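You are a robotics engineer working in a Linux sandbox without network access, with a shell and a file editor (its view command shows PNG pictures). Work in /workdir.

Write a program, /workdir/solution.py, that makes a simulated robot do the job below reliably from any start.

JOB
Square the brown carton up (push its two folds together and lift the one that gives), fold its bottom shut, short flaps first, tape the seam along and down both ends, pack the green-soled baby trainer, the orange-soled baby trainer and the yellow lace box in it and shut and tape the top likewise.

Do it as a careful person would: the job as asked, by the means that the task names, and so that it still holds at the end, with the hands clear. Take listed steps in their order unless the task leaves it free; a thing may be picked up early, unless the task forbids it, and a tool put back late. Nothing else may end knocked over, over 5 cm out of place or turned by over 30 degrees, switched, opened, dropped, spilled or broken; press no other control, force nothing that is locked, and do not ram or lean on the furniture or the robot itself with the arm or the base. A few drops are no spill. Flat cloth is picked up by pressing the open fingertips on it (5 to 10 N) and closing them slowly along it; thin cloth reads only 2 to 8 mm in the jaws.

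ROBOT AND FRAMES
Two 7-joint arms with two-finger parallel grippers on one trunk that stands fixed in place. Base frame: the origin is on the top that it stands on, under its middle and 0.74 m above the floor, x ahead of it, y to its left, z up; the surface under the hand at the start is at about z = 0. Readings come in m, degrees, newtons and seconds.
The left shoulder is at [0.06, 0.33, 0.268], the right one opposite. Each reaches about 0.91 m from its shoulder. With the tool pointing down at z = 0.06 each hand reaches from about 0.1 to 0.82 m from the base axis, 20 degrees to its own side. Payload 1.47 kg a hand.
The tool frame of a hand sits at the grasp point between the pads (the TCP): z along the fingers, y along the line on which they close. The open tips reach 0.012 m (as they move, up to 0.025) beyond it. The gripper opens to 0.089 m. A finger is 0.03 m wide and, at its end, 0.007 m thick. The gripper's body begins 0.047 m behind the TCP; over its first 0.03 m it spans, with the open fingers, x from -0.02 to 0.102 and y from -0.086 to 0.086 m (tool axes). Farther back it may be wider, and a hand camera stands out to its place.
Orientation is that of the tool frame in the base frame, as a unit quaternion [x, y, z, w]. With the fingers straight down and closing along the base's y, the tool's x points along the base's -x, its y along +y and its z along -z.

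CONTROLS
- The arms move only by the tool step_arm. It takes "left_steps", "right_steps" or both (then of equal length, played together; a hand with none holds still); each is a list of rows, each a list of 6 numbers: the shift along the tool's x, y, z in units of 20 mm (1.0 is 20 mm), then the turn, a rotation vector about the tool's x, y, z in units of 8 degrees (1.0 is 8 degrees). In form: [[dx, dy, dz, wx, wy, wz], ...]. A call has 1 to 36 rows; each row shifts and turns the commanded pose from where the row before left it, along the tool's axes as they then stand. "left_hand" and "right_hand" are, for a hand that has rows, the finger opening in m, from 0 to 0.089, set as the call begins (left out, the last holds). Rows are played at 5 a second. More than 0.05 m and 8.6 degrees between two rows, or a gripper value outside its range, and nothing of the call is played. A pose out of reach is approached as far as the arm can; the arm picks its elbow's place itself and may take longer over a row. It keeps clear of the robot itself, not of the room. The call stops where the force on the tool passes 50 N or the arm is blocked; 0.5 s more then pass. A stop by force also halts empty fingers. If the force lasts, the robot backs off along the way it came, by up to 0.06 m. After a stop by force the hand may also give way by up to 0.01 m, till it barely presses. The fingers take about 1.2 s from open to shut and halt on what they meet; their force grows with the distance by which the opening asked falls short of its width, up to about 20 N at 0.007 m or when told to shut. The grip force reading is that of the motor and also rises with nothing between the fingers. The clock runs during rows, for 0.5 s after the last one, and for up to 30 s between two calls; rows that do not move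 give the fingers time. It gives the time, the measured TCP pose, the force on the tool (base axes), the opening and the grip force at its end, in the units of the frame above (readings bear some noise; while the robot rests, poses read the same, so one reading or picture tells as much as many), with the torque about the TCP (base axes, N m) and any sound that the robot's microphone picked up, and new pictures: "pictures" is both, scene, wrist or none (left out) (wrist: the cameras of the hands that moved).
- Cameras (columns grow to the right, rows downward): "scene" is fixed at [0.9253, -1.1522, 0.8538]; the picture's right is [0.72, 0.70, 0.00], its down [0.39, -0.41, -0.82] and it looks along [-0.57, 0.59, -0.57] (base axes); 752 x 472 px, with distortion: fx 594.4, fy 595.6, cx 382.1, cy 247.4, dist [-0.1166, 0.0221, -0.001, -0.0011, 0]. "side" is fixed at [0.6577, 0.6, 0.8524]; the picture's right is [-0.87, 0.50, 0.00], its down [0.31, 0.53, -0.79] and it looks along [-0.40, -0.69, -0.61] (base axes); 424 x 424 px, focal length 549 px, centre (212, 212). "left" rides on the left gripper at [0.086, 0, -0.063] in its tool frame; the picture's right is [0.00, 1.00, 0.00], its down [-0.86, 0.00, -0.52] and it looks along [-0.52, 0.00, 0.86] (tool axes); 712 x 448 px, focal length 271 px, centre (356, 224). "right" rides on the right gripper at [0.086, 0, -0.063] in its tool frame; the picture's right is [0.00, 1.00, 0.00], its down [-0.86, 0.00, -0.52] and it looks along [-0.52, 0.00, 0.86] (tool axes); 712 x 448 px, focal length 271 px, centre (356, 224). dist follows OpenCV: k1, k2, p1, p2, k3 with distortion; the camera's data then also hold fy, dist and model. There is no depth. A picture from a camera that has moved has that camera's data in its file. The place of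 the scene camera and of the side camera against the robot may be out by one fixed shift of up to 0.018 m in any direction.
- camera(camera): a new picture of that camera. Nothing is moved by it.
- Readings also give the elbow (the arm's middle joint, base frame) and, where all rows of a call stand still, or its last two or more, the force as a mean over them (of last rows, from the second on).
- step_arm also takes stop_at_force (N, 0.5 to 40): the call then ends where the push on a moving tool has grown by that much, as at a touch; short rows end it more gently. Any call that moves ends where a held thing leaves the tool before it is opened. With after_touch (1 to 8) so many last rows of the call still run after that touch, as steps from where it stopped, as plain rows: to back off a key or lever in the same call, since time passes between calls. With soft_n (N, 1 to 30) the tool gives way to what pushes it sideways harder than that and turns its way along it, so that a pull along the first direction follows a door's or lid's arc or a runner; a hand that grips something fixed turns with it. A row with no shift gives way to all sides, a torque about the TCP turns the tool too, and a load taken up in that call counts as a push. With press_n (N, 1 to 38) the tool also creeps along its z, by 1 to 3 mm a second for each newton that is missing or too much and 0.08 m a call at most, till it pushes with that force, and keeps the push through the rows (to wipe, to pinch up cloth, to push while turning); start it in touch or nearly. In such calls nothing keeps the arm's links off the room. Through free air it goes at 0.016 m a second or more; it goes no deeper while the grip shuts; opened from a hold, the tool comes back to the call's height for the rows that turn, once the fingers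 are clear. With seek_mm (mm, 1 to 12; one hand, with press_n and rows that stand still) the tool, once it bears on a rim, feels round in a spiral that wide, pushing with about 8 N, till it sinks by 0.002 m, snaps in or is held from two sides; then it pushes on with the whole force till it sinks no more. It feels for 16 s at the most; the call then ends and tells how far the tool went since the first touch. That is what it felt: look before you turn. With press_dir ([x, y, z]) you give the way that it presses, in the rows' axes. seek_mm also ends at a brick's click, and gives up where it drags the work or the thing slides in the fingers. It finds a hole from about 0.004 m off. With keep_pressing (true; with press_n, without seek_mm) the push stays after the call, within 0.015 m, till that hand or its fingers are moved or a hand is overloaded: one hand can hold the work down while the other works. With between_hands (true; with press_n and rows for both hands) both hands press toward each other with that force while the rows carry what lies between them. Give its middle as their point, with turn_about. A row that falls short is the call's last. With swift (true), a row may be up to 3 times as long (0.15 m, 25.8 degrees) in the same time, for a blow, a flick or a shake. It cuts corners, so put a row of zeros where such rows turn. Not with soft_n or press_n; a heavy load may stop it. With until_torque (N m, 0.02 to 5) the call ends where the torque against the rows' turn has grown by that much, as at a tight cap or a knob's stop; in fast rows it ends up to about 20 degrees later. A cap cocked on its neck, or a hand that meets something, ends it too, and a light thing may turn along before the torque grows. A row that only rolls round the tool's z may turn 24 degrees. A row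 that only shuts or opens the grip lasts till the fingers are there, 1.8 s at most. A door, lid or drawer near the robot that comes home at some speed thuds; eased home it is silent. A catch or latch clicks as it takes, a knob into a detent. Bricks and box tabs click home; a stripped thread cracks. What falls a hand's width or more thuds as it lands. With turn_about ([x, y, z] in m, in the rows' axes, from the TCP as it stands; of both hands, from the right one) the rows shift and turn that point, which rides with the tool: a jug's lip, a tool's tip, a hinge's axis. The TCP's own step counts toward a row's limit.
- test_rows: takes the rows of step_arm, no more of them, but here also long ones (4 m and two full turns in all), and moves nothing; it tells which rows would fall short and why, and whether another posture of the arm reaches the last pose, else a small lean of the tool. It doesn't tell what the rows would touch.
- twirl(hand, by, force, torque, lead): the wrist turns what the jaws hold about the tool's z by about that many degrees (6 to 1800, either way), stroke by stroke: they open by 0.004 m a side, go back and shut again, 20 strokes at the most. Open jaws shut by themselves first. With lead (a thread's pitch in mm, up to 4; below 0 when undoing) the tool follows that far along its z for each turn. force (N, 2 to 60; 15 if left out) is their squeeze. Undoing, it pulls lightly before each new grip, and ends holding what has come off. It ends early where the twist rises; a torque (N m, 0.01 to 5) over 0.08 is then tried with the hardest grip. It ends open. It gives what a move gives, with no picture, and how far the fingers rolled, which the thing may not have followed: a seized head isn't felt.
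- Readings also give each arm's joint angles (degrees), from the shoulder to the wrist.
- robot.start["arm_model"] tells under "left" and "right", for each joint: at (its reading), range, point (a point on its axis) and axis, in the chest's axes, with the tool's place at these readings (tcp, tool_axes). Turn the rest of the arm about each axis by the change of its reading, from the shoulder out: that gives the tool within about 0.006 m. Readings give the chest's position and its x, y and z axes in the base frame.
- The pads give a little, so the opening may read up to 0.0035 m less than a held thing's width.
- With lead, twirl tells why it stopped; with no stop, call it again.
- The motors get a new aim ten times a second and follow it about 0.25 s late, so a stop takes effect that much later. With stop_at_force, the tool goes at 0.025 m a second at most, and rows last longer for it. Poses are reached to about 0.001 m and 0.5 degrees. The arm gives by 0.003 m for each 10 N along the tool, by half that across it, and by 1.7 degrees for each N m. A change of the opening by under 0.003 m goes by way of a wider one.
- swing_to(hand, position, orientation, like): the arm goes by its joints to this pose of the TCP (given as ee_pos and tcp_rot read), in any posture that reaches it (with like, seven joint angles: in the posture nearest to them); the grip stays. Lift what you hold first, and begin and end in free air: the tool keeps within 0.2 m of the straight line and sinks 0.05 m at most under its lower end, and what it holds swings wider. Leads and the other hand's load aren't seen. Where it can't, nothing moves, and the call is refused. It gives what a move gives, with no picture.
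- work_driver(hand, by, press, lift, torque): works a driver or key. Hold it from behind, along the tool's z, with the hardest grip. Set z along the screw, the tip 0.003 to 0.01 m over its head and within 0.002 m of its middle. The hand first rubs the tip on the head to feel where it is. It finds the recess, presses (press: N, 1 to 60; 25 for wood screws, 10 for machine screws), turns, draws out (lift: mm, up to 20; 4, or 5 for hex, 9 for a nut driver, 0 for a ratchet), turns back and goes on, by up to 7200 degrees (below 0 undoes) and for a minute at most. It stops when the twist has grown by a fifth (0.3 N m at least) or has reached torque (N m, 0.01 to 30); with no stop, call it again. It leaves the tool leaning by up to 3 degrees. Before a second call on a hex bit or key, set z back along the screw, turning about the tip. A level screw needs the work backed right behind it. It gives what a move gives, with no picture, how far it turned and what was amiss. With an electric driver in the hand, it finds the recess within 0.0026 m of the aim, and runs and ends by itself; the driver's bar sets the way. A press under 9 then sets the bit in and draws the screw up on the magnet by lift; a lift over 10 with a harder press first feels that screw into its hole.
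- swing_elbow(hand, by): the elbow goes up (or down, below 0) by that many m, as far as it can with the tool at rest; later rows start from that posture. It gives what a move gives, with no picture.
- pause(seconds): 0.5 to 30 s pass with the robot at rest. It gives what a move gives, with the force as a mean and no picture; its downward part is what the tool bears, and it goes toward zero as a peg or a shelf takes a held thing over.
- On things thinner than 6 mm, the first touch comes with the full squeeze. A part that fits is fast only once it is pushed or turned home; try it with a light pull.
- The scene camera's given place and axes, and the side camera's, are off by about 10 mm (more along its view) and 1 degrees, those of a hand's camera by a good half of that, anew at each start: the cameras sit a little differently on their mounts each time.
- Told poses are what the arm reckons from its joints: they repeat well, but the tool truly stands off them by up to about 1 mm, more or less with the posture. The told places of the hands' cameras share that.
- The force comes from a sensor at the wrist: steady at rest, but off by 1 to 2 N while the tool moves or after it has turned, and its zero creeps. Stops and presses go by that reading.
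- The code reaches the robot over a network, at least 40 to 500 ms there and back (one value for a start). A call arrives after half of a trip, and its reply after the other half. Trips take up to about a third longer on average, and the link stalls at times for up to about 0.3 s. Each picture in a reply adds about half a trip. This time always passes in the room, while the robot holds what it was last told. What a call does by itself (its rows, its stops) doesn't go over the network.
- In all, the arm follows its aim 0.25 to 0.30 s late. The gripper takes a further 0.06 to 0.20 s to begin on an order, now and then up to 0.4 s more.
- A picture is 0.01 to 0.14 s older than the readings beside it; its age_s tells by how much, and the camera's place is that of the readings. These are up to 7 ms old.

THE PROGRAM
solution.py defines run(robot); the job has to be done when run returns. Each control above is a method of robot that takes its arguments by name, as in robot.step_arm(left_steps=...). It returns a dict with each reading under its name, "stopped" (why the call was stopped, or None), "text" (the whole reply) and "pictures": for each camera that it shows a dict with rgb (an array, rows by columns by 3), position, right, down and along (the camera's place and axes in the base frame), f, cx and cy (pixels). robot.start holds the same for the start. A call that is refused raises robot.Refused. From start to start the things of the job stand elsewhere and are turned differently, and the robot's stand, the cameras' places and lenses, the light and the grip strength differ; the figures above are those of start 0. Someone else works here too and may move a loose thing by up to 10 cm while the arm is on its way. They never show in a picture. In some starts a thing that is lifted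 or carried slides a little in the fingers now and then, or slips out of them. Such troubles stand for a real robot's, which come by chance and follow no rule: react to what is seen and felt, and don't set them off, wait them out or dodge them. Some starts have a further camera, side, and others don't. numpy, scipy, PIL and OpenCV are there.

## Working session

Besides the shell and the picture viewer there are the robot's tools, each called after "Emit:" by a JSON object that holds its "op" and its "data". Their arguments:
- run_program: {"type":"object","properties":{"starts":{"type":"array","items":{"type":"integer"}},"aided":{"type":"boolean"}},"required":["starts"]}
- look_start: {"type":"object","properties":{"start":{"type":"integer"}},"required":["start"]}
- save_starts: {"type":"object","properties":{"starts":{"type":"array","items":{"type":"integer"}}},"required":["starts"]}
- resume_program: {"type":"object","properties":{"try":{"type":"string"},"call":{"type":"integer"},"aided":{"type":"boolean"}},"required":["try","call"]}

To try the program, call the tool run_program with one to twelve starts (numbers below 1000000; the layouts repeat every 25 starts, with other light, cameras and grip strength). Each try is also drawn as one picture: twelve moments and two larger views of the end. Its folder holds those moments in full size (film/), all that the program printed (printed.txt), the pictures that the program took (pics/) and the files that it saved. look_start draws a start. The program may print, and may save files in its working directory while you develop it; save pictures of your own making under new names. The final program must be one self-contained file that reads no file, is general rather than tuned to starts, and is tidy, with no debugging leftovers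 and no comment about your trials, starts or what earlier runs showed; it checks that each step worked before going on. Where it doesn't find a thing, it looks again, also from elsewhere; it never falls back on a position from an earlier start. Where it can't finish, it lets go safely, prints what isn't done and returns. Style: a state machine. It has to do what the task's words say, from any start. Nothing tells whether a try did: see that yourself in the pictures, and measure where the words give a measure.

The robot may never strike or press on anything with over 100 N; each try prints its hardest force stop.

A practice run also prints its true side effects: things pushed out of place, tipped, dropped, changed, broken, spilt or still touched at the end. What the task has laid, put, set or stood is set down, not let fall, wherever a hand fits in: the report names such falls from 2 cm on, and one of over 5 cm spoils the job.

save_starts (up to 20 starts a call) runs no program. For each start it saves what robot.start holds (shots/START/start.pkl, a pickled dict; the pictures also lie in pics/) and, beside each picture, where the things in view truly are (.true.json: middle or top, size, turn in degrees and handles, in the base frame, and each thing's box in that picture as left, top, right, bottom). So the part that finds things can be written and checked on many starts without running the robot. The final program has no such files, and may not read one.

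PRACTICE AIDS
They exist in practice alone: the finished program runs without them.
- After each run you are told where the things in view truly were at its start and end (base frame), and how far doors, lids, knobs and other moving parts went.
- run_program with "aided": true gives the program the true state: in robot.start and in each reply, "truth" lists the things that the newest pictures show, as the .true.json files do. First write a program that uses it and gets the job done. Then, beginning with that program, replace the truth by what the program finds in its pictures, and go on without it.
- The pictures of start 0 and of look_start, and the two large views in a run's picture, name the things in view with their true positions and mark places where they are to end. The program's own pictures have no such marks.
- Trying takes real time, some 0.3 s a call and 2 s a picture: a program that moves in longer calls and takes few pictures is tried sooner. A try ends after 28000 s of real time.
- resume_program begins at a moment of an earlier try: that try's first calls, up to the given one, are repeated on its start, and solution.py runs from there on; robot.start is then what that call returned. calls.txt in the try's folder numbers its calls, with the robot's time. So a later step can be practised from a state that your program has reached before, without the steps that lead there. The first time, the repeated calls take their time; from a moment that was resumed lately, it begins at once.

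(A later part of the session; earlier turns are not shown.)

Emit:
{"op": "run_program", "data": {"starts": [2,4,6,8,10,11,13,19,21,22], "aided": true}}

```text
start 2: the program ran to its end; ended at 1430 s after 756 calls; force stops 0; side effects: none; picture: runs/060_start2/film.png
truly, at the start (base frame, m): brown carton middle [0.188, -0.124, 0.002], turned -101.0 degrees; green-soled baby trainer middle [0.209, 0.188, 0.029], turned -75.0 degrees; brown carton inside top [0.149, -0.117, 0.079], turned -101.0 degrees; orange-soled baby trainer middle [0.213, 0.08, 0.029], turned -89.0 degrees; yellow lace box middle [0.021, 0.21, 0.013], turned 4.0 degrees; leaflet middle [0.464, -0.18, 0.133], turned -79.0 degrees; notebook middle [0.501, 0.295, 0.007], turned -10.0 degrees; brown carton left top flap middle [0.273, -0.105, 0.008], turned to 0.0 degrees (shut 90.0, open 0.0); brown carton front top flap middle [0.27, -0.14, 0.002], turned to 0.0 degrees (shut 90.0, open 0.0); brown carton back top flap middle [0.242, -0.287, 0.011], turned to 0.0 degrees (shut 90.0, open 0.0); brown carton left wall middle [0.194, -0.09, 0.008], turned to 2.0 degrees (shut 90.0, open 0.0); brown carton back wall middle [0.16, -0.271, 0.011], turned to 178.0 degrees (shut 90.0, open 0.0); brown carton left bottom flap middle [0.116, -0.075, 0.008], turned to 0.0 degrees (shut 90.0, open 0.0); brown carton front bottom flap middle [0.105, -0.109, 0.002], turned to 0.0 degrees (shut 90.0, open 0.0); brown carton back bottom flap middle [0.077, -0.256, 0.011], turned to 0.0 degrees (shut 90.0, open 0.0)
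truly, at the end (base frame, m): brown carton middle [0.349, -0.032, 0.047], turned -90.0 degrees; green-soled baby trainer middle [0.28, -0.059, 0.036], turned -179.0 degrees; brown carton inside top [0.272, -0.032, 0.008], turned -90.0 degrees; orange-soled baby trainer middle [0.223, -0.012, 0.035], turned -177.0 degrees; yellow lace box middle [0.327, 0.027, 0.02], turned 89.0 degrees; brown carton right top flap middle [0.27, -0.109, 0.089], turned to 90.0 degrees (shut 90.0, open 0.0); brown carton left top flap middle [0.274, 0.039, 0.089], turned to 90.0 degrees (shut 90.0, open 0.0); brown carton back top flap middle [0.233, -0.038, 0.093], turned to 90.3 degrees (shut 90.0, open 0.0); brown carton front top flap middle [0.311, -0.032, 0.093], turned to 90.3 degrees (shut 90.0, open 0.0); brown carton right wall middle [0.271, -0.147, 0.047], turned to 87.7 degrees (shut 90.0, open 0.0); brown carton left wall middle [0.272, 0.077, 0.047], turned to 87.7 degrees (shut 90.0, open 0.0); brown carton back wall middle [0.195, -0.037, 0.047], turned to 92.3 degrees (shut 90.0, open 0.0); leaflet middle [0.483, -0.183, 0.133], turned -84.0 degrees; brown carton left bottom flap middle [0.274, 0.039, 0.005], turned to 89.7 degrees (shut 90.0, open 0.0); brown carton back bottom flap middle [0.233, -0.038, 0.002], turned to 90.0 degrees (shut 90.0, open 0.0); brown carton front bottom flap middle [0.311, -0.032, 0.002], turned to 90.0 degrees (shut 90.0, open 0.0)
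truly, parts that move: brown carton left top flap turns from 90 (shut) to 0 (open) degrees: 0 at the start, 0 to 107.4 on the way, 90 at the end; brown carton front top flap turns from 90 (shut) to 0 (open) degrees: 0 at the start, -1 to 90.8 on the way, 90.3 at the end; brown carton back top flap turns from 90 (shut) to 0 (open) degrees: 0 at the start, -0.2 to 90.3 on the way, 90.3 at the end; brown carton left wall turns from 90 (shut) to 0 (open) degrees: 2 at the start, 2 to 135 on the way, 87.7 at the end; brown carton back wall turns from 90 (shut) to 0 (open) degrees: 178 at the start, 45 to 178 on the way, 92.3 at the end; brown carton left bottom flap turns from 90 (shut) to 0 (open) degrees: 0 at the start, 0 to 149.8 on the way, 89.7 at the end; brown carton front bottom flap turns from 90 (shut) to 0 (open) degrees: 0 at the start, 0 to 90.3 on the way, 90 at the end; brown carton back bottom flap turns from 90 (shut) to 0 (open) degrees: 0 at the start, 0 to 90.3 on the way, 90 at the end

start 4: the program ran to its end; ended at 641 s after 274 calls; force stops 0; side effects: pk gun is still touched; picture: runs/060_start4/film.png
truly, at the start (base frame, m): brown carton middle [0.154, -0.104, 0.002], turned -99.0 degrees; green-soled baby trainer middle [0.187, 0.161, 0.029], turned -84.0 degrees; brown carton inside top [0.115, -0.098, 0.079], turned -99.0 degrees; orange-soled baby trainer middle [0.252, 0.065, 0.029], turned 84.0 degrees; yellow lace box middle [0.024, 0.221, 0.013], turned 48.0 degrees; leaflet middle [0.477, -0.259, 0.133], turned -85.0 degrees; notebook middle [0.501, 0.295, 0.007], turned -10.0 degrees; brown carton front top flap middle [0.237, -0.117, 0.002], turned to 0.0 degrees (shut 90.0, open 0.0); brown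 carton left top flap middle [0.238, -0.081, 0.008], turned to 0.0 degrees (shut 90.0, open 0.0); brown carton back top flap middle [0.214, -0.265, 0.011], turned to 0.0 degrees (shut 90.0, open 0.0); brown carton left wall middle [0.159, -0.069, 0.008], turned to 2.0 degrees (shut 90.0, open 0.0); brown carton back wall middle [0.131, -0.252, 0.011], turned to 178.0 degrees (shut 90.0, open 0.0)
truly, at the end (base frame, m): brown carton middle [0.189, -0.033, 0.122], turned -86.0 degrees; green-soled baby trainer middle [0.343, 0.37, 0.029], turned 106.0 degrees; brown carton inside top [0.266, -0.028, 0.161], turned -86.0 degrees; orange-soled baby trainer middle [0.312, 0.261, 0.029], turned -91.0 degrees; yellow lace box middle [0.319, 0.18, 0.013], turned 0.0 degrees; brown carton back bottom flap middle [0.312, -0.031, 0.19], turned to 53.2 degrees (shut 90.0, open 0.0); brown carton front bottom flap middle [0.22, -0.031, 0.19], turned to 53.2 degrees (shut 90.0, open 0.0); red tape gun middle [0.255, 0.126, 0.376], turned 64.0 degrees; brown carton right bottom flap middle [0.273, -0.105, 0.164], turned to 88.9 degrees (shut 90.0, open 0.0); brown carton left bottom flap middle [0.26, 0.042, 0.164], turned to 88.8 degrees (shut 90.0, open 0.0); brown carton right wall middle [0.274, -0.143, 0.122], turned to 87.4 degrees (shut 90.0, open 0.0); brown carton back wall middle [0.343, -0.029, 0.122], turned to 92.6 degrees (shut 90.0, open 0.0); brown carton left wall middle [0.259, 0.08, 0.122], turned to 87.4 degrees (shut 90.0, open 0.0); brown carton right top flap middle [0.274, -0.143, 0.042], turned to -0.0 degrees (shut 90.0, open 0.0); brown carton back top flap middle [0.343, -0.029, 0.038], turned to 0.4 degrees (shut 90.0, open 0.0); brown carton front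 top flap middle [0.19, -0.033, 0.038], turned to 1.2 degrees (shut 90.0, open 0.0)
truly, parts that move: brown carton front top flap turns from 90 (shut) to 0 (open) degrees: 0 at the start, -0.5 to 1.3 on the way, 1.2 at the end; brown carton left top flap turns from 90 (shut) to 0 (open) degrees: 0 at the start, 0 to 0.4 on the way, 0.3 at the end; brown carton back top flap turns from 90 (shut) to 0 (open) degrees: 0 at the start, 0 to 2.1 on the way, 0.4 at the end; brown carton left wall turns from 90 (shut) to 0 (open) degrees: 2 at the start, 2 to 135 on the way, 87.4 at the end; brown carton back wall turns from 90 (shut) to 0 (open) degrees: 178 at the start, 45 to 178 on the way, 92.6 at the end; brown carton back bottom flap turns from 90 (shut) to 0 (open) degrees: 0 at the start, 0 to 90.3 on the way, 53.2 at the end; brown carton left bottom flap turns from 90 (shut) to 0 (open) degrees: 0 at the start, 0 to 149.4 on the way, 88.8 at the end; brown carton front bottom flap turns from 90 (shut) to 0 (open) degrees: 0 at the start, 0 to 90.3 on the way, 53.2 at the end
tape_first_end: a move of the right hand was cut short
free_hands: the right hand does not get at the tape gun
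Not done: shut and tape its bottom, pack the lace box, pack the orange-soled trainer, pack the green-soled trainer, shut and tape its top

start 6: the program ran to its end; ended at 948 s after 447 calls; force stops 0; side effects: pk gun is still touched; picture: runs/060_start6/film.png
truly, at the start (base frame, m): green-soled baby trainer middle [0.171, 0.301, 0.029], turned 4.0 degrees; brown carton inside top [0.107, -0.088, 0.079], turned -72.0 degrees; orange-soled baby trainer middle [0.182, 0.148, 0.029], turned -120.0 degrees; yellow lace box middle [0.037, 0.223, 0.013], turned -134.0 degrees; leaflet middle [0.419, -0.164, 0.133], turned -81.0 degrees; notebook middle [0.501, 0.295, 0.007], turned -10.0 degrees; brown carton front top flap middle [0.225, -0.051, 0.002], turned to 0.0 degrees (shut 90.0, open 0.0); brown carton left top flap middle [0.21, -0.019, 0.008], turned to 0.0 degrees (shut 90.0, open 0.0); brown carton back top flap middle [0.27, -0.194, 0.011], turned to 0.0 degrees (shut 90.0, open 0.0); brown carton right top flap middle [0.277, -0.229, 0.004], turned to -0.0 degrees (shut 90.0, open 0.0)
truly, at the end (base frame, m): brown carton middle [0.19, -0.032, 0.122], turned -88.0 degrees; green-soled baby trainer middle [0.333, 0.318, 0.029], turned 91.0 degrees; brown carton inside top [0.267, -0.03, 0.161], turned -88.0 degrees; orange-soled baby trainer middle [0.312, 0.231, 0.029], turned -90.0 degrees; yellow lace box middle [0.212, 0.372, 0.013], turned 30.0 degrees; red tape gun middle [0.29, -0.4, 0.394], turned 74.0 degrees; brown carton back bottom flap middle [0.306, -0.036, 0.167], turned to 90.3 degrees (shut 90.0, open 0.0); brown carton front bottom flap middle [0.228, -0.031, 0.167], turned to 90.3 degrees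 (shut 90.0, open 0.0); brown carton right bottom flap middle [0.271, -0.107, 0.163], turned to 90.0 degrees (shut 90.0, open 0.0); brown carton left bottom flap middle [0.264, 0.04, 0.163], turned to 90.0 degrees (shut 90.0, open 0.0); brown carton back wall middle [0.344, -0.035, 0.122], turned to 92.6 degrees (shut 90.0, open 0.0); brown carton right wall middle [0.27, -0.145, 0.122], turned to 87.4 degrees (shut 90.0, open 0.0); brown carton left wall middle [0.264, 0.078, 0.122], turned to 87.4 degrees (shut 90.0, open 0.0); brown carton back top flap middle [0.344, -0.035, 0.038], turned to -0.0 degrees (shut 90.0, open 0.0); brown carton front top flap middle [0.191, -0.032, 0.038], turned to 1.1 degrees (shut 90.0, open 0.0); brown carton right top flap middle [0.27, -0.145, 0.042], turned to 0.0 degrees (shut 90.0, open 0.0)
truly, parts that move: brown carton front top flap turns from 90 (shut) to 0 (open) degrees: 0 at the start, -1.2 to 1.5 on the way, 1.1 at the end; brown carton left top flap turns from 90 (shut) to 0 (open) degrees: 0 at the start, 0 to 0.4 on the way, 0.3 at the end; brown carton back top flap turns from 90 (shut) to 0 (open) degrees: 0 at the start, -0.1 to 2.4 on the way, -0 at the end; brown carton right top flap turns from 90 (shut) to 0 (open) degrees: -0 at the start, -0 to -0 on the way, 0 at the end; brown carton right wall turns from 90 (shut) to 0 (open) degrees: 2 at the start, 2 to 135 on the way, 87.4 at the end; brown carton back wall turns from 90 (shut) to 0 (open) degrees: 178 at the start, 45 to 178 on the way, 92.6 at the end; brown carton right bottom flap turns from 90 (shut) to 0 (open) degrees: -0 at the start, -0 to 152.4 on the way, 90 at the end; brown carton back bottom flap turns from 90 (shut) to 0 (open) degrees: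 0 at the start, 0 to 90.3 on the way, 90.3 at the end
tape_first_end: a move of the right hand was cut short
tape_last_end: the roller does not meet the carton
free_hands: the right hand does not get at the tape gun
Not done: shut and tape its bottom, pack the lace box, pack the orange-soled trainer, pack the green-soled trainer, shut and tape its top

start 8: the program ran to its end; ended at 353 s after 198 calls; force stops 0; side effects: none; picture: runs/060_start8/film.png
truly, at the start (base frame, m): brown carton middle [0.126, -0.145, 0.002], turned -90.0 degrees; green-soled baby trainer middle [0.273, 0.218, 0.029], turned 112.0 degrees; brown carton inside top [0.086, -0.145, 0.079], turned -90.0 degrees; orange-soled baby trainer middle [0.141, 0.178, 0.029], turned 8.0 degrees; yellow lace box middle [0.048, 0.157, 0.013], turned -70.0 degrees; leaflet middle [0.485, -0.22, 0.133], turned -90.0 degrees; notebook middle [0.501, 0.245, 0.007], turned -10.0 degrees; brown carton back top flap middle [0.21, -0.295, 0.011], turned to 0.0 degrees (shut 90.0, open 0.0); brown carton front top flap middle [0.21, -0.145, 0.002], turned to 0.0 degrees (shut 90.0, open 0.0); brown carton left top flap middle [0.206, -0.11, 0.008], turned to 0.0 degrees (shut 90.0, open 0.0); brown carton back wall middle [0.126, -0.295, 0.011], turned to 178.0 degrees (shut 90.0, open 0.0); brown carton left wall middle [0.126, -0.11, 0.008], turned to 2.0 degrees (shut 90.0, open 0.0)
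truly, at the end (base frame, m): brown carton middle [0.126, -0.145, 0.002], turned -90.0 degrees; green-soled baby trainer middle [0.312, 0.368, 0.029], turned 90.0 degrees; brown carton inside top [0.086, -0.145, 0.079], turned -90.0 degrees; orange-soled baby trainer middle [0.235, 0.23, 0.019], turned -139.0 degrees; yellow lace box middle [0.048, 0.157, 0.013], turned -70.0 degrees; leaflet middle [0.485, -0.22, 0.133], turned -90.0 degrees; brown carton back top flap middle [0.21, -0.295, 0.011], turned to 0.0 degrees (shut 90.0, open 0.0); notebook middle [0.501, 0.245, 0.007], turned -10.0 degrees; brown carton back wall middle [0.126, -0.295, 0.011], turned to 178.0 degrees (shut 90.0, open 0.0); brown carton left top flap middle [0.206, -0.11, 0.008], turned to 0.0 degrees (shut 90.0, open 0.0); red tape gun middle [0.16, -0.576, 0.029], turned 10.0 degrees; brown carton left wall middle [0.126, -0.11, 0.008], turned to 2.0 degrees (shut 90.0, open 0.0); brown carton front top flap middle [0.21, -0.145, 0.002], turned to 0.0 degrees (shut 90.0, open 0.0); brown carton back bottom flap middle [0.042, -0.295, 0.011], turned to 0.0 degrees (shut 90.0, open 0.0); brown carton left bottom flap middle [0.046, -0.11, 0.008], turned to 0.0 degrees (shut 90.0, open 0.0)
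truly, parts that move: brown carton back top flap turns from 90 (shut) to 0 (open) degrees: 0 at the start, 0 to 0 on the way, 0 at the end; brown carton front top flap turns from 90 (shut) to 0 (open) degrees: 0 at the start, 0 to 0 on the way, 0 at the end; brown carton left top flap turns from 90 (shut) to 0 (open) degrees: 0 at the start, 0 to 0 on the way, 0 at the end; brown carton back wall turns from 90 (shut) to 0 (open) degrees: 178 at the start, 178 to 178 on the way, 178 at the end; brown carton left wall turns from 90 (shut) to 0 (open) degrees: 2 at the start, 2 to 2 on the way, 2 at the end; brown carton back bottom flap turns from 90 (shut) to 0 (open) degrees: 0 at the start, 0 to 0 on the way, 0 at the end; brown carton left bottom flap turns from 90 (shut) to 0 (open) degrees: 0 at the start, 0 to 0 on the way, 0 at the end; brown carton front bottom flap turns from 90 (shut) to 0 (open) degrees: 0 at the start, 0 to 0 on the way, 0 at the end
clear_bench: the orange-soled trainer is not where it was
clear_bench: the right arm was stopped on its way
clear_bench: the orange-soled trainer is not where it was
clear_bench: the orange-soled trainer is not where it was
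clear_bench: the orange-soled trainer is not where it was
clear_bench: the orange-soled trainer is not where it was
Not done: square the carton up, shut and tape its bottom, pack the lace box, pack the orange-soled trainer, pack the green-soled trainer, shut and tape its top

start 10: the program ran to its end; ended at 821 s after 426 calls; force stops 0; side effects: pk gun is still touched; picture: runs/060_start10/film.png
truly, at the start (base frame, m): brown carton middle [0.126, -0.095, 0.002], turned -90.0 degrees; green-soled baby trainer middle [0.217, 0.262, 0.029], turned 62.0 degrees; brown carton inside top [0.086, -0.095, 0.079], turned -90.0 degrees; orange-soled baby trainer middle [0.234, 0.115, 0.029], turned 87.0 degrees; yellow lace box middle [0.059, 0.221, 0.013], turned -113.0 degrees; leaflet middle [0.485, -0.17, 0.133], turned -90.0 degrees; brown carton front top flap middle [0.21, -0.095, 0.002], turned to 0.0 degrees (shut 90.0, open 0.0); brown carton left top flap middle [0.206, -0.06, 0.008], turned to 0.0 degrees (shut 90.0, open 0.0); brown carton back top flap middle [0.21, -0.245, 0.011], turned to 0.0 degrees (shut 90.0, open 0.0); notebook middle [0.501, 0.295, 0.007], turned -10.0 degrees; brown carton left wall middle [0.126, -0.06, 0.008], turned to 2.0 degrees (shut 90.0, open 0.0); brown carton back wall middle [0.126, -0.245, 0.011], turned to 178.0 degrees (shut 90.0, open 0.0)
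truly, at the end (base frame, m): brown carton middle [0.191, -0.033, 0.122], turned -88.0 degrees; green-soled baby trainer middle [0.311, 0.369, 0.029], turned 90.0 degrees; brown carton inside top [0.267, -0.03, 0.161], turned -88.0 degrees; orange-soled baby trainer middle [0.31, 0.281, 0.029], turned -90.0 degrees; yellow lace box middle [0.31, 0.2, 0.013], turned 0.0 degrees; brown carton back bottom flap middle [0.306, -0.036, 0.167], turned to 90.3 degrees (shut 90.0, open 0.0); red tape gun middle [0.288, -0.366, 0.383], turned 75.0 degrees; brown carton front bottom flap middle [0.229, -0.031, 0.167], turned to 90.3 degrees (shut 90.0, open 0.0); brown carton right bottom flap middle [0.271, -0.107, 0.163], turned to 90.0 degrees (shut 90.0, open 0.0); brown carton left bottom flap middle [0.264, 0.04, 0.163], turned to 90.0 degrees (shut 90.0, open 0.0); brown carton back wall middle [0.344, -0.034, 0.122], turned to 92.6 degrees (shut 90.0, open 0.0); brown carton right wall middle [0.271, -0.145, 0.122], turned to 87.4 degrees (shut 90.0, open 0.0); brown carton left wall middle [0.264, 0.078, 0.122], turned to 87.4 degrees (shut 90.0, open 0.0); brown carton back top flap middle [0.344, -0.034, 0.038], turned to 0.3 degrees (shut 90.0, open 0.0); brown carton right top flap middle [0.271, -0.145, 0.042], turned to -0.0 degrees (shut 90.0, open 0.0); brown carton front top flap middle [0.191, -0.033, 0.038], turned to 0.7 degrees (shut 90.0, open 0.0)
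truly, parts that move: brown carton front top flap turns from 90 (shut) to 0 (open) degrees: 0 at the start, -1.1 to 1.3 on the way, 0.7 at the end; brown carton left top flap turns from 90 (shut) to 0 (open) degrees: 0 at the start, 0 to 0.7 on the way, 0.6 at the end; brown carton back top flap turns from 90 (shut) to 0 (open) degrees: 0 at the start, -0.2 to 3.3 on the way, 0.3 at the end; brown carton left wall turns from 90 (shut) to 0 (open) degrees: 2 at the start, 2 to 135 on the way, 87.4 at the end; brown carton back wall turns from 90 (shut) to 0 (open) degrees: 178 at the start, 45 to 178 on the way, 92.6 at the end; brown carton left bottom flap turns from 90 (shut) to 0 (open) degrees: 0 at the start, 0 to 151.3 on the way, 90 at the end; brown carton front bottom flap turns from 90 (shut) to 0 (open) degrees: 0 at the start, 0 to 90.3 on the way, 90.3 at the end; brown carton back bottom flap turns from 90 (shut) to 0 (open) degrees: 0 at the start, 0 to 90.3 on the way, 90.3 at the end
tape_first_end: the roller does not meet the carton
tape_last_end: the roller does not meet the carton
free_hands: the right hand does not get at the tape gun
Not done: shut and tape its bottom, pack the lace box, pack the orange-soled trainer, pack the green-soled trainer, shut and tape its top

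start 11: the program ran to its end; ended at 1168 s after 623 calls; force stops 0; side effects: none; picture: runs/060_start11/film.png
truly, at the start (base frame, m): brown carton middle [0.217, -0.229, 0.002], turned -87.0 degrees; green-soled baby trainer middle [0.22, 0.189, 0.029], turned -11.0 degrees; brown carton inside top [0.177, -0.231, 0.079], turned -87.0 degrees; orange-soled baby trainer middle [0.158, -0.027, 0.029], turned -89.0 degrees; yellow lace box middle [0.109, 0.213, 0.013], turned -54.0 degrees; notebook middle [0.501, 0.195, 0.007], turned -10.0 degrees; leaflet middle [0.44, -0.206, 0.133], turned -88.0 degrees; brown carton back top flap middle [0.308, -0.374, 0.011], turned to 0.0 degrees (shut 90.0, open 0.0); brown carton right top flap middle [0.306, -0.409, 0.004], turned to -0.0 degrees (shut 90.0, open 0.0); brown carton back wall middle [0.225, -0.379, 0.011], turned to 178.0 degrees (shut 90.0, open 0.0); brown carton right wall middle [0.227, -0.414, 0.004], turned to 2.0 degrees (shut 90.0, open 0.0); red tape gun middle [0.14, -0.569, 0.029], turned -1.0 degrees; brown carton front top flap middle [0.3, -0.224, 0.002], turned to 0.0 degrees (shut 90.0, open 0.0); brown carton back bottom flap middle [0.141, -0.383, 0.011], turned to 0.0 degrees (shut 90.0, open 0.0); brown carton left top flap middle [0.294, -0.19, 0.008], turned to 0.0 degrees (shut 90.0, open 0.0); pen pot middle [0.501, -0.735, 0.049], turned -90.0 degrees
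truly, at the end (base frame, m): brown carton middle [0.355, -0.029, 0.047], turned -87.0 degrees; orange-soled baby trainer middle [0.228, -0.014, 0.035], turned -174.0 degrees; brown carton left top flap middle [0.276, 0.038, 0.089], turned to 90.0 degrees (shut 90.0, open 0.0); brown carton right top flap middle [0.281, -0.109, 0.089], turned to 90.0 degrees (shut 90.0, open 0.0); brown carton back top flap middle [0.24, -0.04, 0.093], turned to 90.3 degrees (shut 90.0, open 0.0); brown carton front top flap middle [0.317, -0.031, 0.093], turned to 90.3 degrees (shut 90.0, open 0.0); brown carton left wall middle [0.273, 0.076, 0.047], turned to 87.8 degrees (shut 90.0, open 0.0); brown carton right wall middle [0.284, -0.147, 0.047], turned to 87.8 degrees (shut 90.0, open 0.0); brown carton back wall middle [0.202, -0.042, 0.047], turned to 92.2 degrees (shut 90.0, open 0.0); leaflet middle [0.471, -0.209, 0.133], turned -88.0 degrees; brown carton left bottom flap middle [0.276, 0.038, 0.005], turned to 89.7 degrees (shut 90.0, open 0.0); brown carton back bottom flap middle [0.24, -0.04, 0.002], turned to 90.0 degrees (shut 90.0, open 0.0); brown carton front bottom flap middle [0.317, -0.031, 0.002], turned to 90.0 degrees (shut 90.0, open 0.0); notebook middle [0.501, 0.195, 0.007], turned -10.0 degrees
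truly, parts that move: brown carton back top flap turns from 90 (shut) to 0 (open) degrees: 0 at the start, -0.5 to 90.3 on the way, 90.3 at the end; brown carton right top flap turns from 90 (shut) to 0 (open) degrees: -0 at the start, -0 to 110.8 on the way, 90 at the end; brown carton back wall turns from 90 (shut) to 0 (open) degrees: 178 at the start, 45 to 178 on the way, 92.2 at the end; brown carton right wall turns from 90 (shut) to 0 (open) degrees: 2 at the start, 2 to 135 on the way, 87.8 at the end; brown carton front top flap turns from 90 (shut) to 0 (open) degrees: 0 at the start, -0.8 to 90.8 on the way, 90.3 at the end; brown carton back bottom flap turns from 90 (shut) to 0 (open) degrees: 0 at the start, 0 to 90.3 on the way, 90 at the end; brown carton left top flap turns from 90 (shut) to 0 (open) degrees: 0 at the start, 0 to 107.4 on the way, 90 at the end; brown carton left wall turns from 90 (shut) to 0 (open) degrees: 2 at the start, 2 to 135 on the way, 87.8 at the end

start 13: the program ran to its end; ended at 1200 s after 620 calls; force stops 0; side effects: none; picture: runs/060_start13/film.png
truly, at the start (base frame, m): brown carton middle [0.181, -0.176, 0.002], turned -77.0 degrees; green-soled baby trainer middle [0.29, 0.07, 0.029], turned -172.0 degrees; brown carton inside top [0.142, -0.185, 0.079], turned -77.0 degrees; orange-soled baby trainer middle [0.251, 0.193, 0.029], turned 89.0 degrees; yellow lace box middle [0.117, 0.047, 0.013], turned -179.0 degrees; leaflet middle [0.482, -0.192, 0.133], turned -90.0 degrees; brown carton back top flap middle [0.296, -0.303, 0.011], turned to 0.0 degrees (shut 90.0, open 0.0); brown carton back wall middle [0.215, -0.322, 0.011], turned to 178.0 degrees (shut 90.0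, open 0.0); notebook middle [0.501, 0.195, 0.007], turned -10.0 degrees; brown carton front top flap middle [0.262, -0.157, 0.002], turned to 0.0 degrees (shut 90.0, open 0.0); brown carton left top flap middle [0.251, -0.123, 0.008], turned to 0.0 degrees (shut 90.0, open 0.0); brown carton back bottom flap middle [0.133, -0.341, 0.011], turned to 0.0 degrees (shut 90.0, open 0.0); brown carton left wall middle [0.173, -0.141, 0.008], turned to 2.0 degrees (shut 90.0, open 0.0); red tape gun middle [0.263, -0.641, 0.029], turned 3.0 degrees; brown carton front bottom flap middle [0.099, -0.195, 0.002], turned to 0.0 degrees (shut 90.0, open 0.0); brown carton left bottom flap middle [0.095, -0.159, 0.008], turned to 0.0 degrees (shut 90.0, open 0.0)
truly, at the end (base frame, m): brown carton middle [0.352, -0.028, 0.047], turned -88.0 degrees; green-soled baby trainer middle [0.285, -0.062, 0.036], turned -177.0 degrees; brown carton inside top [0.276, -0.031, 0.008], turned -88.0 degrees; orange-soled baby trainer middle [0.226, -0.016, 0.035], turned -174.0 degrees; yellow lace box middle [0.329, 0.028, 0.02], turned 92.0 degrees; brown carton left top flap middle [0.274, 0.039, 0.089], turned to 90.0 degrees (shut 90.0, open 0.0); brown carton right top flap middle [0.278, -0.108, 0.089], turned to 90.0 degrees (shut 90.0, open 0.0); brown carton back top flap middle [0.237, -0.039, 0.093], turned to 90.3 degrees (shut 90.0, open 0.0); brown carton front top flap middle [0.314, -0.03, 0.093], turned to 90.3 degrees (shut 90.0, open 0.0); brown carton left wall middle [0.271, 0.077, 0.047], turned to 87.6 degrees (shut 90.0, open 0.0); brown carton right wall middle [0.281, -0.146, 0.047], turned to 87.6 degrees (shut 90.0, open 0.0); brown carton back wall middle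 [0.199, -0.04, 0.047], turned to 92.4 degrees (shut 90.0, open 0.0); leaflet middle [0.482, -0.192, 0.133], turned -90.0 degrees; brown carton left bottom flap middle [0.274, 0.039, 0.005], turned to 89.7 degrees (shut 90.0, open 0.0); brown carton back bottom flap middle [0.237, -0.039, 0.002], turned to 90.0 degrees (shut 90.0, open 0.0); brown carton front bottom flap middle [0.314, -0.03, 0.002], turned to 90.0 degrees (shut 90.0, open 0.0)
truly, parts that move: brown carton back top flap turns from 90 (shut) to 0 (open) degrees: 0 at the start, 0 to 90.3 on the way, 90.3 at the end; brown carton back wall turns from 90 (shut) to 0 (open) degrees: 178 at the start, 45 to 178 on the way, 92.4 at the end; brown carton front top flap turns from 90 (shut) to 0 (open) degrees: 0 at the start, -1.7 to 90.8 on the way, 90.3 at the end; brown carton left top flap turns from 90 (shut) to 0 (open) degrees: 0 at the start, 0 to 107.5 on the way, 90 at the end; brown carton back bottom flap turns from 90 (shut) to 0 (open) degrees: 0 at the start, 0 to 90.3 on the way, 90 at the end; brown carton left wall turns from 90 (shut) to 0 (open) degrees: 2 at the start, 2 to 135 on the way, 87.6 at the end; brown carton front bottom flap turns from 90 (shut) to 0 (open) degrees: 0 at the start, 0 to 90.3 on the way, 90 at the end; brown carton left bottom flap turns from 90 (shut) to 0 (open) degrees: 0 at the start, 0 to 151.5 on the way, 89.7 at the end
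clear_bench: the orange-soled trainer is not where it was

start 19: the program ran to its end; ended at 1621 s after 763 calls; force stops 0; side effects: none; picture: runs/060_start19/film.png
truly, at the start (base frame, m): brown carton middle [0.126, -0.095, 0.002], turned -90.0 degrees; green-soled baby trainer middle [0.237, 0.273, 0.029], turned -18.0 degrees; brown carton inside top [0.086, -0.095, 0.079], turned -90.0 degrees; orange-soled baby trainer middle [0.26, 0.075, 0.029], turned 71.0 degrees; yellow lace box middle [0.097, 0.188, 0.013], turned 2.0 degrees; leaflet middle [0.485, -0.17, 0.133], turned -90.0 degrees; brown carton front top flap middle [0.21, -0.095, 0.002], turned to 0.0 degrees (shut 90.0, open 0.0); brown carton left top flap middle [0.206, -0.06, 0.008], turned to 0.0 degrees (shut 90.0, open 0.0); brown carton back top flap middle [0.21, -0.245, 0.011], turned to 0.0 degrees (shut 90.0, open 0.0); notebook middle [0.501, 0.295, 0.007], turned -10.0 degrees; brown carton left wall middle [0.126, -0.06, 0.008], turned to 2.0 degrees (shut 90.0, open 0.0); brown carton back wall middle [0.126, -0.245, 0.011], turned to 178.0 degrees (shut 90.0, open 0.0); brown carton left bottom flap middle [0.046, -0.06, 0.008], turned to 0.0 degrees (shut 90.0, open 0.0); brown carton front bottom flap middle [0.042, -0.095, 0.002], turned to 0.0 degrees (shut 90.0, open 0.0)
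truly, at the end (base frame, m): brown carton middle [0.356, -0.034, 0.047], turned -91.0 degrees; green-soled baby trainer middle [0.286, -0.065, 0.036], turned -180.0 degrees; brown carton inside top [0.279, -0.034, 0.008], turned -91.0 degrees; orange-soled baby trainer middle [0.23, -0.013, 0.035], turned -177.0 degrees; brown carton right top flap middle [0.277, -0.11, 0.089], turned to 90.0 degrees (shut 90.0, open 0.0); brown carton left top flap middle [0.281, 0.037, 0.089], turned to 90.0 degrees (shut 90.0, open 0.0); brown carton back top flap middle [0.241, -0.039, 0.093], turned to 90.3 degrees (shut 90.0, open 0.0); brown carton front top flap middle [0.318, -0.034, 0.093], turned to 90.3 degrees (shut 90.0, open 0.0); brown carton right wall middle [0.278, -0.148, 0.047], turned to 87.7 degrees (shut 90.0, open 0.0); brown carton left wall middle [0.28, 0.075, 0.047], turned to 87.7 degrees (shut 90.0, open 0.0); brown carton back wall middle [0.202, -0.039, 0.047], turned to 92.3 degrees (shut 90.0, open 0.0); leaflet middle [0.485, -0.17, 0.133], turned -90.0 degrees; brown carton left bottom flap middle [0.281, 0.037, 0.005], turned to 89.7 degrees (shut 90.0, open 0.0); brown carton back bottom flap middle [0.241, -0.039, 0.002], turned to 90.0 degrees (shut 90.0, open 0.0); brown carton front bottom flap middle [0.318, -0.034, 0.002], turned to 90.0 degrees (shut 90.0, open 0.0)
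truly, parts that move: brown carton front top flap turns from 90 (shut) to 0 (open) degrees: 0 at the start, -1.2 to 90.8 on the way, 90.3 at the end; brown carton left top flap turns from 90 (shut) to 0 (open) degrees: 0 at the start, 0 to 107.3 on the way, 90 at the end; brown carton back top flap turns from 90 (shut) to 0 (open) degrees: 0 at the start, -0.3 to 90.3 on the way, 90.3 at the end; brown carton left wall turns from 90 (shut) to 0 (open) degrees: 2 at the start, 2 to 135 on the way, 87.7 at the end; brown carton back wall turns from 90 (shut) to 0 (open) degrees: 178 at the start, 45 to 178 on the way, 92.3 at the end; brown carton left bottom flap turns from 90 (shut) to 0 (open) degrees: 0 at the start, 0 to 150.2 on the way, 89.7 at the end; brown carton front bottom flap turns from 90 (shut) to 0 (open) degrees: 0 at the start, 0 to 90.3 on the way, 90 at the end; brown carton back bottom flap turns from 90 (shut) to 0 (open) degrees: 0 at the start, 0 to 90.3 on the way, 90 at the end
clear_bench: a move of the right hand was cut short
tape_first_end: the roller does not meet the carton

start 21: the program ran to its end; ended at 1218 s after 614 calls; force stops 0; side effects: none; picture: runs/060_start21/film.png
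truly, at the start (base frame, m): brown carton middle [0.126, -0.095, 0.002], turned -90.0 degrees; green-soled baby trainer middle [0.184, 0.246, 0.029], turned 25.0 degrees; brown carton inside top [0.086, -0.095, 0.079], turned -90.0 degrees; orange-soled baby trainer middle [0.236, 0.103, 0.029], turned 112.0 degrees; yellow lace box middle [0.063, 0.218, 0.013], turned 109.0 degrees; leaflet middle [0.485, -0.17, 0.133], turned -90.0 degrees; notebook middle [0.501, 0.295, 0.007], turned -10.0 degrees; brown carton left top flap middle [0.206, -0.06, 0.008], turned to 0.0 degrees (shut 90.0, open 0.0); brown carton front top flap middle [0.21, -0.095, 0.002], turned to 0.0 degrees (shut 90.0, open 0.0); brown carton back top flap middle [0.21, -0.245, 0.011], turned to 0.0 degrees (shut 90.0, open 0.0); brown carton left wall middle [0.126, -0.06, 0.008], turned to 2.0 degrees (shut 90.0, open 0.0); brown carton back wall middle [0.126, -0.245, 0.011], turned to 178.0 degrees (shut 90.0, open 0.0); brown carton left bottom flap middle [0.046, -0.06, 0.008], turned to 0.0 degrees (shut 90.0, open 0.0)
truly, at the end (base frame, m): brown carton middle [0.196, -0.035, 0.122], turned -90.0 degrees; green-soled baby trainer middle [0.311, 0.309, 0.029], turned 90.0 degrees; brown carton inside top [0.272, -0.035, 0.161], turned -90.0 degrees; orange-soled baby trainer middle [0.31, 0.222, 0.029], turned -90.0 degrees; yellow lace box middle [0.422, 0.141, 0.013], turned -165.0 degrees; brown carton front bottom flap middle [0.226, -0.035, 0.19], turned to 53.0 degrees (shut 90.0, open 0.0); brown carton right bottom flap middle [0.273, -0.109, 0.165], turned to 87.4 degrees (shut 90.0, open 0.0); brown carton right wall middle [0.273, -0.147, 0.122], turned to 89.6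 degrees (shut 90.0, open 0.0); brown carton back bottom flap middle [0.319, -0.036, 0.19], turned to 53.0 degrees (shut 90.0, open 0.0); brown carton left bottom flap middle [0.272, 0.038, 0.165], turned to 87.4 degrees (shut 90.0, open 0.0); brown carton front top flap middle [0.196, -0.035, 0.038], turned to 0.8 degrees (shut 90.0, open 0.0); brown carton right top flap middle [0.273, -0.147, 0.042], turned to -0.0 degrees (shut 90.0, open 0.0); brown carton back wall middle [0.349, -0.035, 0.122], turned to 90.4 degrees (shut 90.0, open 0.0); brown carton left wall middle [0.272, 0.077, 0.122], turned to 89.6 degrees (shut 90.0, open 0.0); notebook middle [0.501, 0.295, 0.007], turned -10.0 degrees; brown carton back top flap middle [0.349, -0.035, 0.038], turned to 0.2 degrees (shut 90.0, open 0.0)
truly, parts that move: brown carton left top flap turns from 90 (shut) to 0 (open) degrees: 0 at the start, 0 to 0 on the way, 0 at the end; brown carton front top flap turns from 90 (shut) to 0 (open) degrees: 0 at the start, -0.3 to 1.3 on the way, 0.8 at the end; brown carton back top flap turns from 90 (shut) to 0 (open) degrees: 0 at the start, 0 to 2.1 on the way, 0.2 at the end; brown carton left wall turns from 90 (shut) to 0 (open) degrees: 2 at the start, 2 to 135 on the way, 89.6 at the end; brown carton back wall turns from 90 (shut) to 0 (open) degrees: 178 at the start, 45 to 178 on the way, 90.4 at the end; brown carton left bottom flap turns from 90 (shut) to 0 (open) degrees: 0 at the start, 0 to 151.3 on the way, 87.4 at the end; brown carton front bottom flap turns from 90 (shut) to 0 (open) degrees: 0 at the start, 0 to 90.3 on the way, 53 at the end; brown carton back bottom flap turns from 90 (shut) to 0 (open) degrees: 0 at the start, 0 to 90.3 on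 the way, 53 at the end
tape_first_end: the roller does not meet the carton
take_gun: a move of the right hand was cut short
take_gun: a move of the right hand was cut short
take_gun: a move of the right hand was cut short
look_again: the tape gun is nowhere to be seen
look_again: the tape gun is nowhere to be seen
look_again: the tape gun is nowhere to be seen
look_again: the tape gun is nowhere to be seen
look_again: the tape gun is nowhere to be seen
look_again: the tape gun is nowhere to be seen
Not done: shut and tape its bottom, pack the lace box, pack the orange-soled trainer, pack the green-soled trainer, shut and tape its top

start 22: the program ran to its end; ended at 1430 s after 691 calls; force stops 0; side effects: none; picture: runs/060_start22/film.png
truly, at the start (base frame, m): brown carton middle [0.15, -0.134, 0.002], turned -94.0 degrees; green-soled baby trainer middle [0.168, 0.215, 0.029], turned -85.0 degrees; brown carton inside top [0.11, -0.131, 0.079], turned -94.0 degrees; orange-soled baby trainer middle [0.161, 0.111, 0.029], turned -85.0 degrees; yellow lace box middle [-0.003, 0.214, 0.013], turned -99.0 degrees; leaflet middle [0.499, -0.09, 0.133], turned -87.0 degrees; notebook middle [0.501, 0.295, 0.007], turned -10.0 degrees; brown carton left top flap middle [0.232, -0.104, 0.008], turned to 0.0 degrees (shut 90.0, open 0.0); brown carton front top flap middle [0.233, -0.14, 0.002], turned to 0.0 degrees (shut 90.0, open 0.0); brown carton back top flap middle [0.223, -0.289, 0.011], turned to 0.0 degrees (shut 90.0, open 0.0); brown carton left wall middle [0.152, -0.099, 0.008], turned to 2.0 degrees (shut 90.0, open 0.0); brown carton back wall middle [0.139, -0.283, 0.011], turned to 178.0 degrees (shut 90.0, open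 0.0); brown carton left bottom flap middle [0.072, -0.093, 0.008], turned to 0.0 degrees (shut 90.0, open 0.0); brown carton front bottom flap middle [0.066, -0.128, 0.002], turned to 0.0 degrees (shut 90.0, open 0.0)
truly, at the end (base frame, m): brown carton middle [0.347, -0.032, 0.047], turned -91.0 degrees; brown carton inside top [0.27, -0.031, 0.008], turned -91.0 degrees; orange-soled baby trainer middle [0.223, -0.01, 0.035], turned 177.0 degrees; yellow lace box middle [0.326, 0.026, 0.02], turned 89.0 degrees; brown carton left top flap middle [0.273, 0.04, 0.089], turned to 90.0 degrees (shut 90.0, open 0.0); brown carton right top flap middle [0.268, -0.108, 0.089], turned to 90.0 degrees (shut 90.0, open 0.0); brown carton back top flap middle [0.232, -0.036, 0.093], turned to 90.3 degrees (shut 90.0, open 0.0); brown carton front top flap middle [0.309, -0.032, 0.093], turned to 90.3 degrees (shut 90.0, open 0.0); brown carton right wall middle [0.269, -0.146, 0.047], turned to 87.7 degrees (shut 90.0, open 0.0); brown carton left wall middle [0.272, 0.078, 0.047], turned to 87.7 degrees (shut 90.0, open 0.0); brown carton back wall middle [0.193, -0.036, 0.047], turned to 92.3 degrees (shut 90.0, open 0.0); brown carton left bottom flap middle [0.273, 0.04, 0.005], turned to 89.7 degrees (shut 90.0, open 0.0); leaflet middle [0.499, -0.09, 0.133], turned -87.0 degrees; brown carton back bottom flap middle [0.232, -0.036, 0.002], turned to 90.0 degrees (shut 90.0, open 0.0); brown carton front bottom flap middle [0.309, -0.032, 0.002], turned to 90.0 degrees (shut 90.0, open 0.0)
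truly, parts that move: brown carton left top flap turns from 90 (shut) to 0 (open) degrees: 0 at the start, -0.5 to 107.3 on the way, 90 at the end; brown carton front top flap turns from 90 (shut) to 0 (open) degrees: 0 at the start, -1.4 to 90.8 on the way, 90.3 at the end; brown carton back top flap turns from 90 (shut) to 0 (open) degrees: 0 at the start, 0 to 90.3 on the way, 90.3 at the end; brown carton left wall turns from 90 (shut) to 0 (open) degrees: 2 at the start, 2 to 135 on the way, 87.7 at the end; brown carton back wall turns from 90 (shut) to 0 (open) degrees: 178 at the start, 45 to 178 on the way, 92.3 at the end; brown carton left bottom flap turns from 90 (shut) to 0 (open) degrees: 0 at the start, 0 to 152.3 on the way, 89.7 at the end; brown carton front bottom flap turns from 90 (shut) to 0 (open) degrees: 0 at the start, 0 to 90.3 on the way, 90 at the end; brown carton back bottom flap turns from 90 (shut) to 0 (open) degrees: 0 at the start, 0 to 90.4 on the way, 90 at the end
```

```bash
cd /workdir; N=40 W=140 ./lg "roll ... first [456]|EXC.*roll"; ./snd
```

```text
# runs/060_start10
    roll inv first 4.2 skew -2.2: 0.4 0.6 2.5 3.8 3.6 3.5 4.1* -0.3
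    roll inv first 5.2 skew -2.2: -0.2 0.1 2.3 2.2 2.3 2.3
EXC ['tape_first_end', 'roll_on', 'roll_on'] the roller does not meet the carton
    roll inv first 4.2 skew 0.3: 0.3 2.2 3.5 3.8 3.9 3.8 4.6* 0.3
    roll inv first 5.2 skew 0.3: -0.2 2.6 3.5 4.5 4.9 5.2* 4.7 5.3* -0.1
    roll inv first 6.2 skew 0.3: 0.0 2.8 4.3 5.2 5.2 5.6 5.5* 5.8 5.3* -0.4
EXC ['tape_last_end', 'roll_on', 'roll_on'] the roller does not meet the carton
# runs/060_start11
    roll inv first 4.2 skew -1.6: 0.0 1.6 2.6 3.2 3.8 3.9* 4.3 4.6* -0.4
    roll inv first 5.2 skew -1.6: -0.0 1.9 3.6 4.5 4.7 4.8 4.7* 5.3 4.7* -0.1
    roll inv first 6.2 skew -1.6: -0.1 2.2 4.4 5.1 5.8 5.8* 5.4 6.0* -0.1
    roll upr first 4.2 skew 3.0: -0.0 2.3 3.2 3.4 4.2* 3.9*S 3.8 4.2* 0.1
# runs/060_start13
    roll inv first 4.2 skew -0.9: 0.2 1.9 2.2 3.3 4.1 4.1 3.8 4.2* 0.3
    roll inv first 5.2 skew -0.9: 0.3 0.5 3.6 4.2 4.7 4.9* 4.8* 5.0* 0.3
    roll upr first 4.2 skew 3.9: 0.0 1.6 3.2 3.8 3.7* 3.7* 3.7* -0.1
# runs/060_start19
    roll inv first 4.2 skew -2.5: -0.1 1.4 2.3 3.4 3.7 3.7 4.1 3.9* 4.3 3.8* -0.1
    roll inv first 5.2 skew -2.5: 0.2 1.0 3.4 4.4 4.5 5.0 4.6* 4.9 4.6* 0.2
    roll inv first 6.2 skew -2.5: -0.2 1.6 3.5 4.5 4.4 5.0 4.9 5.0 5.1 5.3
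EXC ['tape_first_end', 'roll_on', 'roll_on'] the roller does not meet the carton
    roll inv first 4.2 skew -0.3: 0.3 1.8 2.1 3.1 3.7 3.8 4.2* 3.9 3.9* 0.2
    roll inv first 5.2 skew -0.3: 0.1 0.9 3.5 4.2 4.7 4.6* 5.0 4.7* 0.1
    roll inv first 6.2 skew -0.3: 0.4 1.2 3.8 4.8 5.1 5.2 5.1 5.3 5.4 5.3 5.5 5.5 5.6 5.3* 5.6 5.3* 1.8
    roll upr first 4.2 skew 1.2: -0.0 2.0 2.6 3.4 3.9 3.8**S 4.2* 3.8* 0.1
# runs/060_start2
    roll inv first 4.2 skew -0.6: -0.0 1.8 2.2 3.4 3.8 4.3* 3.9 4.0* -0.0
    roll inv first 5.2 skew -0.6: 0.5 1.5 3.4 4.0 4.6 4.8 4.5* 5.0* 5.1* 0.7
    roll upr first 4.2 skew 1.3: 0.1 2.2 2.9 3.6 3.5 4.1* 3.8*S 3.8* 4.3* 0.3
# runs/060_start21
    roll inv first 4.2 skew -0.9: -0.0 1.3 2.5 3.4 3.8 4.1* 3.9 3.9* -0.2
    roll inv first 5.2 skew -0.9: 0.1 1.5 3.6 4.2 4.5 4.8 4.5* 4.6 4.7* 0.1
    roll inv first 6.2 skew -0.9: -0.1 2.2 4.0 4.7 4.9 4.9 5.0 5.0 5.2 5.3 5.3 5.3
EXC ['tape_first_end', 'roll_on', 'roll_on'] the roller does not meet the carton
# runs/060_start22
    roll inv first 4.2 skew -0.2: 0.3 1.8 2.6 3.3 3.9 3.8 4.0* 4.0* 0.5
    roll inv first 5.2 skew -0.2: 0.3 1.0 3.0 4.6 4.6 4.7 4.8* 5.1 5.1* 0.1
    roll inv first 6.2 skew -0.2: -0.1 1.6 4.0 5.0 5.1 5.6 5.7* 5.6 5.6* -0.4
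    roll upr first 4.2 skew 2.3: 0.1 1.6 2.8 3.5 4.0* 3.9*S 4.2 4.2* -0.3
# runs/060_start4
    roll inv first 4.2 skew -2.8: -0.2 -0.4
EXC ['tape_first_end', 'roll_on', 'roll_on', 'press', 'follow'] a move of the right hand was cut short
# runs/060_start6
    roll inv first 4.2 skew -2.9: 0.0 0.1
EXC ['tape_first_end', 'roll_on', 'roll_on', 'press', 'follow'] a move of the right hand was cut short
    roll inv first 4.2 skew 1.4: 0.1 1.7 2.6 3.2 3.5 3.8 4.2* 3.7 5.0* -0.3
    roll inv first 5.2 skew 1.4: 0.1 1.7 3.9 4.8 4.5* 4.7* 5.2* 0.3
EXC ['tape_last_end', 'roll_on', 'roll_on'] the roller does not meet the carton
# runs/060_start8
start10  || .S..S || .S..S.... | .......... | S
start11  || ..S..S.... | S | ...S || .S.... | .......... | ..S.S
start13  || .S..... | .......... | ..S || ..... | .......... | ..S..S
start19  || ..S..S.S || ..S..S.... | .......... | ...S || .S..... | .......... | ..S..S
start2  || ..S..... | .......... | ..S || .S..... | .......... | ..S..S
start21  || ..S..S..S
start22  || ..S..S.... | .......... | S || .S.... | .......... | ...S.S
start4  || 
start6  ||  || ..S..... | .......... | S
start8 
```

```bash
cd /workdir && S="4 6" H=head N=3 W=330 ./lg "stopped|reach"; S="11 22 10" H=head N=34 W=130 ./lg "roll |pivot" | grep -v "roll ... first [456]"
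```

```text
# runs/060_start4
  270 st r 249,107,357 F 1,0,-3 w22 |  right hand out of reach, approached as far as the arm can: row 1 (row 1: the arm would meet the other arm; short by 0.004 m and 0.0 degrees)
  271 st l 275,-88,209 F 0,0,3 w89 | r 250,106,394 F 0,0,-4 w22 |  stopped in row 10 (left hand): the held thing left the tool; the commanded pose is now the measured one
# runs/060_start6
  297 st r 260,106,368 F 0,0,-4 w22 |  right hand out of reach, approached as far as the arm can: row 1 (row 1: the arm would meet the other arm; short by 0.003 m and 0.0 degrees)
  298 st l 275,-93,201 F -1,1,5 w89 | r 261,105,396 F 0,0,-4 w22 |  stopped in row 8 (left hand): the held thing left the tool; the commanded pose is now the measured one
  411 st l 273,-99,202 F 0,-0,-0 w89 |  stopped in row 3 (left hand): the held thing left the tool; the commanded pose is now the measured one
# runs/060_start11
    held q0.85 pivot 3.1 roller 7,0,-20 e -1,1,2 w22.1
    held q0.92 pivot 2.9 roller 8,0,-20 e -1,-1,2 w22.1
    held q0.94 pivot 3.8 roller 4,0,-20 e 3,1,-1 w22.1
    roll inv first 7 skew -1.6: 0.5 -0.5 6.6* 5.6* -0.8
    roll inv seam 7 skew -1.6: -0.2 -0.2 6.7 7.2 7.8 7.4 6.9S 6.7 5.9 6.6 -0.4
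    held q0.70 pivot -3.5 roller 10,0,-2 e -2,-0,4 w22.1
    roll inv last_ 4.5 skew -1.6: 0.2 0.1 0.3 2.5 4.4* 4.3* 5.1* 4.4 0.0
    HELD q0.81 pivot -0.8 roller 16,-0,-11 e -9,-0,6 w22.4
    held q0.88 pivot 2.2 roller 6,0,-13 e -2,0,2 w22.1
    held q0.90 pivot 2.3 roller 6,0,-14 e -3,-1,2 w22.1
    held q0.90 pivot 3.7 roller -0,0,-14 e 3,1,-2 w22.1
    roll upr first 7 skew 3.0: -0.3 5.9* 6.6 7.4* -0.2
    roll upr seam 7 skew 3.0: 0.2 4.3* 6.7 7.4* 7.3* 7.3** 6.9* 6.9* 4.1** 6.6* -0.3
    HELD q0.82 pivot 0.5 roller 10,-0,-12 e -6,0,5 w22.1
    roll upr last_ 4.5 skew 3.0: 0.2 0.2 0.3 0.6 1.5 4.4 4.1* 4.6* 4.1*S 0.3
    HELD q0.71 pivot 2.0 roller 12,-0,-18 e -8,-0,7 w22.1
# runs/060_start22
    held q0.55 pivot 2.6 roller 1,0,-9 e 1,0,-1 w22.1
    held q0.73 pivot 1.5 roller 6,0,-9 e -3,-1,2 w22.1
    held q0.56 pivot 3.1 roller 0,0,-9 e 4,1,-2 w22.1
    roll inv first 7 skew -0.2: 0.3 4.3* 7.0 7.5* 0.2
    roll inv seam 7 skew -0.2: -0.2 0.4 6.4 8.5** 7.3* 7.7** 7.1* 8.7* 5.2** 5.6* 1.2
    HELD q0.86 pivot 0.1 roller 11,0,-8 e -7,-0,4 w22.1
    roll inv last_ 4.5 skew -0.2: 0.2 0.1 0.2 0.1 2.7 3.5 4.3 4.8 4.3 4.5 0.2
    held q0.82 pivot 1.9 roller 4,0,-9 e -0,-2,1 w22.1
    held q0.62 pivot 1.7 roller 2,0,-8 e 0,-0,-1 w22.1
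    held q0.74 pivot 1.0 roller 6,0,-7 e -3,-1,2 w22.1
    held q0.48 pivot 2.6 roller -1,-0,-7 e 4,1,-2 w22.1
    roll upr first 7 skew 2.3: -0.1 0.5 6.5* 7.0* -7.5
    roll upr seam 7 skew 2.3: 0.0 2.8* 6.6 7.1* 9.2* 7.3** 7.6* 6.1** 7.6* 7.5* 0.5
    HELD q0.79 pivot -2.8 roller 12,-0,2 e -9,-0,6 w22.1
    roll upr last_ 4.5 skew 2.3: -0.3 -0.2 0.2 -0.2 0.2 4.4* 4.3* 3.5 5.1**S -0.2
    held q0.84 pivot -0.4 roller 6,0,-1 e -3,-1,2 w22.1
# runs/060_start10
    held q0.92 pivot 2.3 roller 5,0,-13 e -2,-1,2 w21.8
    held q0.88 pivot 2.0 roller 6,-0,-12 e -3,-0,3 w21.8
    held q0.97 pivot 3.4 roller 0,-0,-12 e 4,0,-1 w21.8
    held q0.98 pivot 2.3 roller 4,0,-11 e -1,-1,-0 w21.8
    held q0.97 pivot 2.7 roller 3,0,-11 e -1,-0,0 w21.8
    held q0.98 pivot 3.6 roller 1,-0,-11 e 3,1,-2 w21.8
    roll inv first 7 skew 0.3: 0.0 0.1 5.5* 6.8 6.9* -0.1
    roll inv seam 7 skew 0.3: 0.4 1.0 6.9* 7.5* 7.5* 7.5** 6.9* 5.0** 6.3* 5.6* -0.2
    HELD q0.49 pivot 18.5 roller 10,-0,-68 e -19,-1,13 w21.8
    roll inv last_ 4.5 skew 0.3: 0.0 0.4 0.1 0.1 0.2 0.1 0.3 0.3 2.2
    HELD q0.52 pivot 11.9 roller 7,-0,-46 e -8,-2,10 w21.8
```

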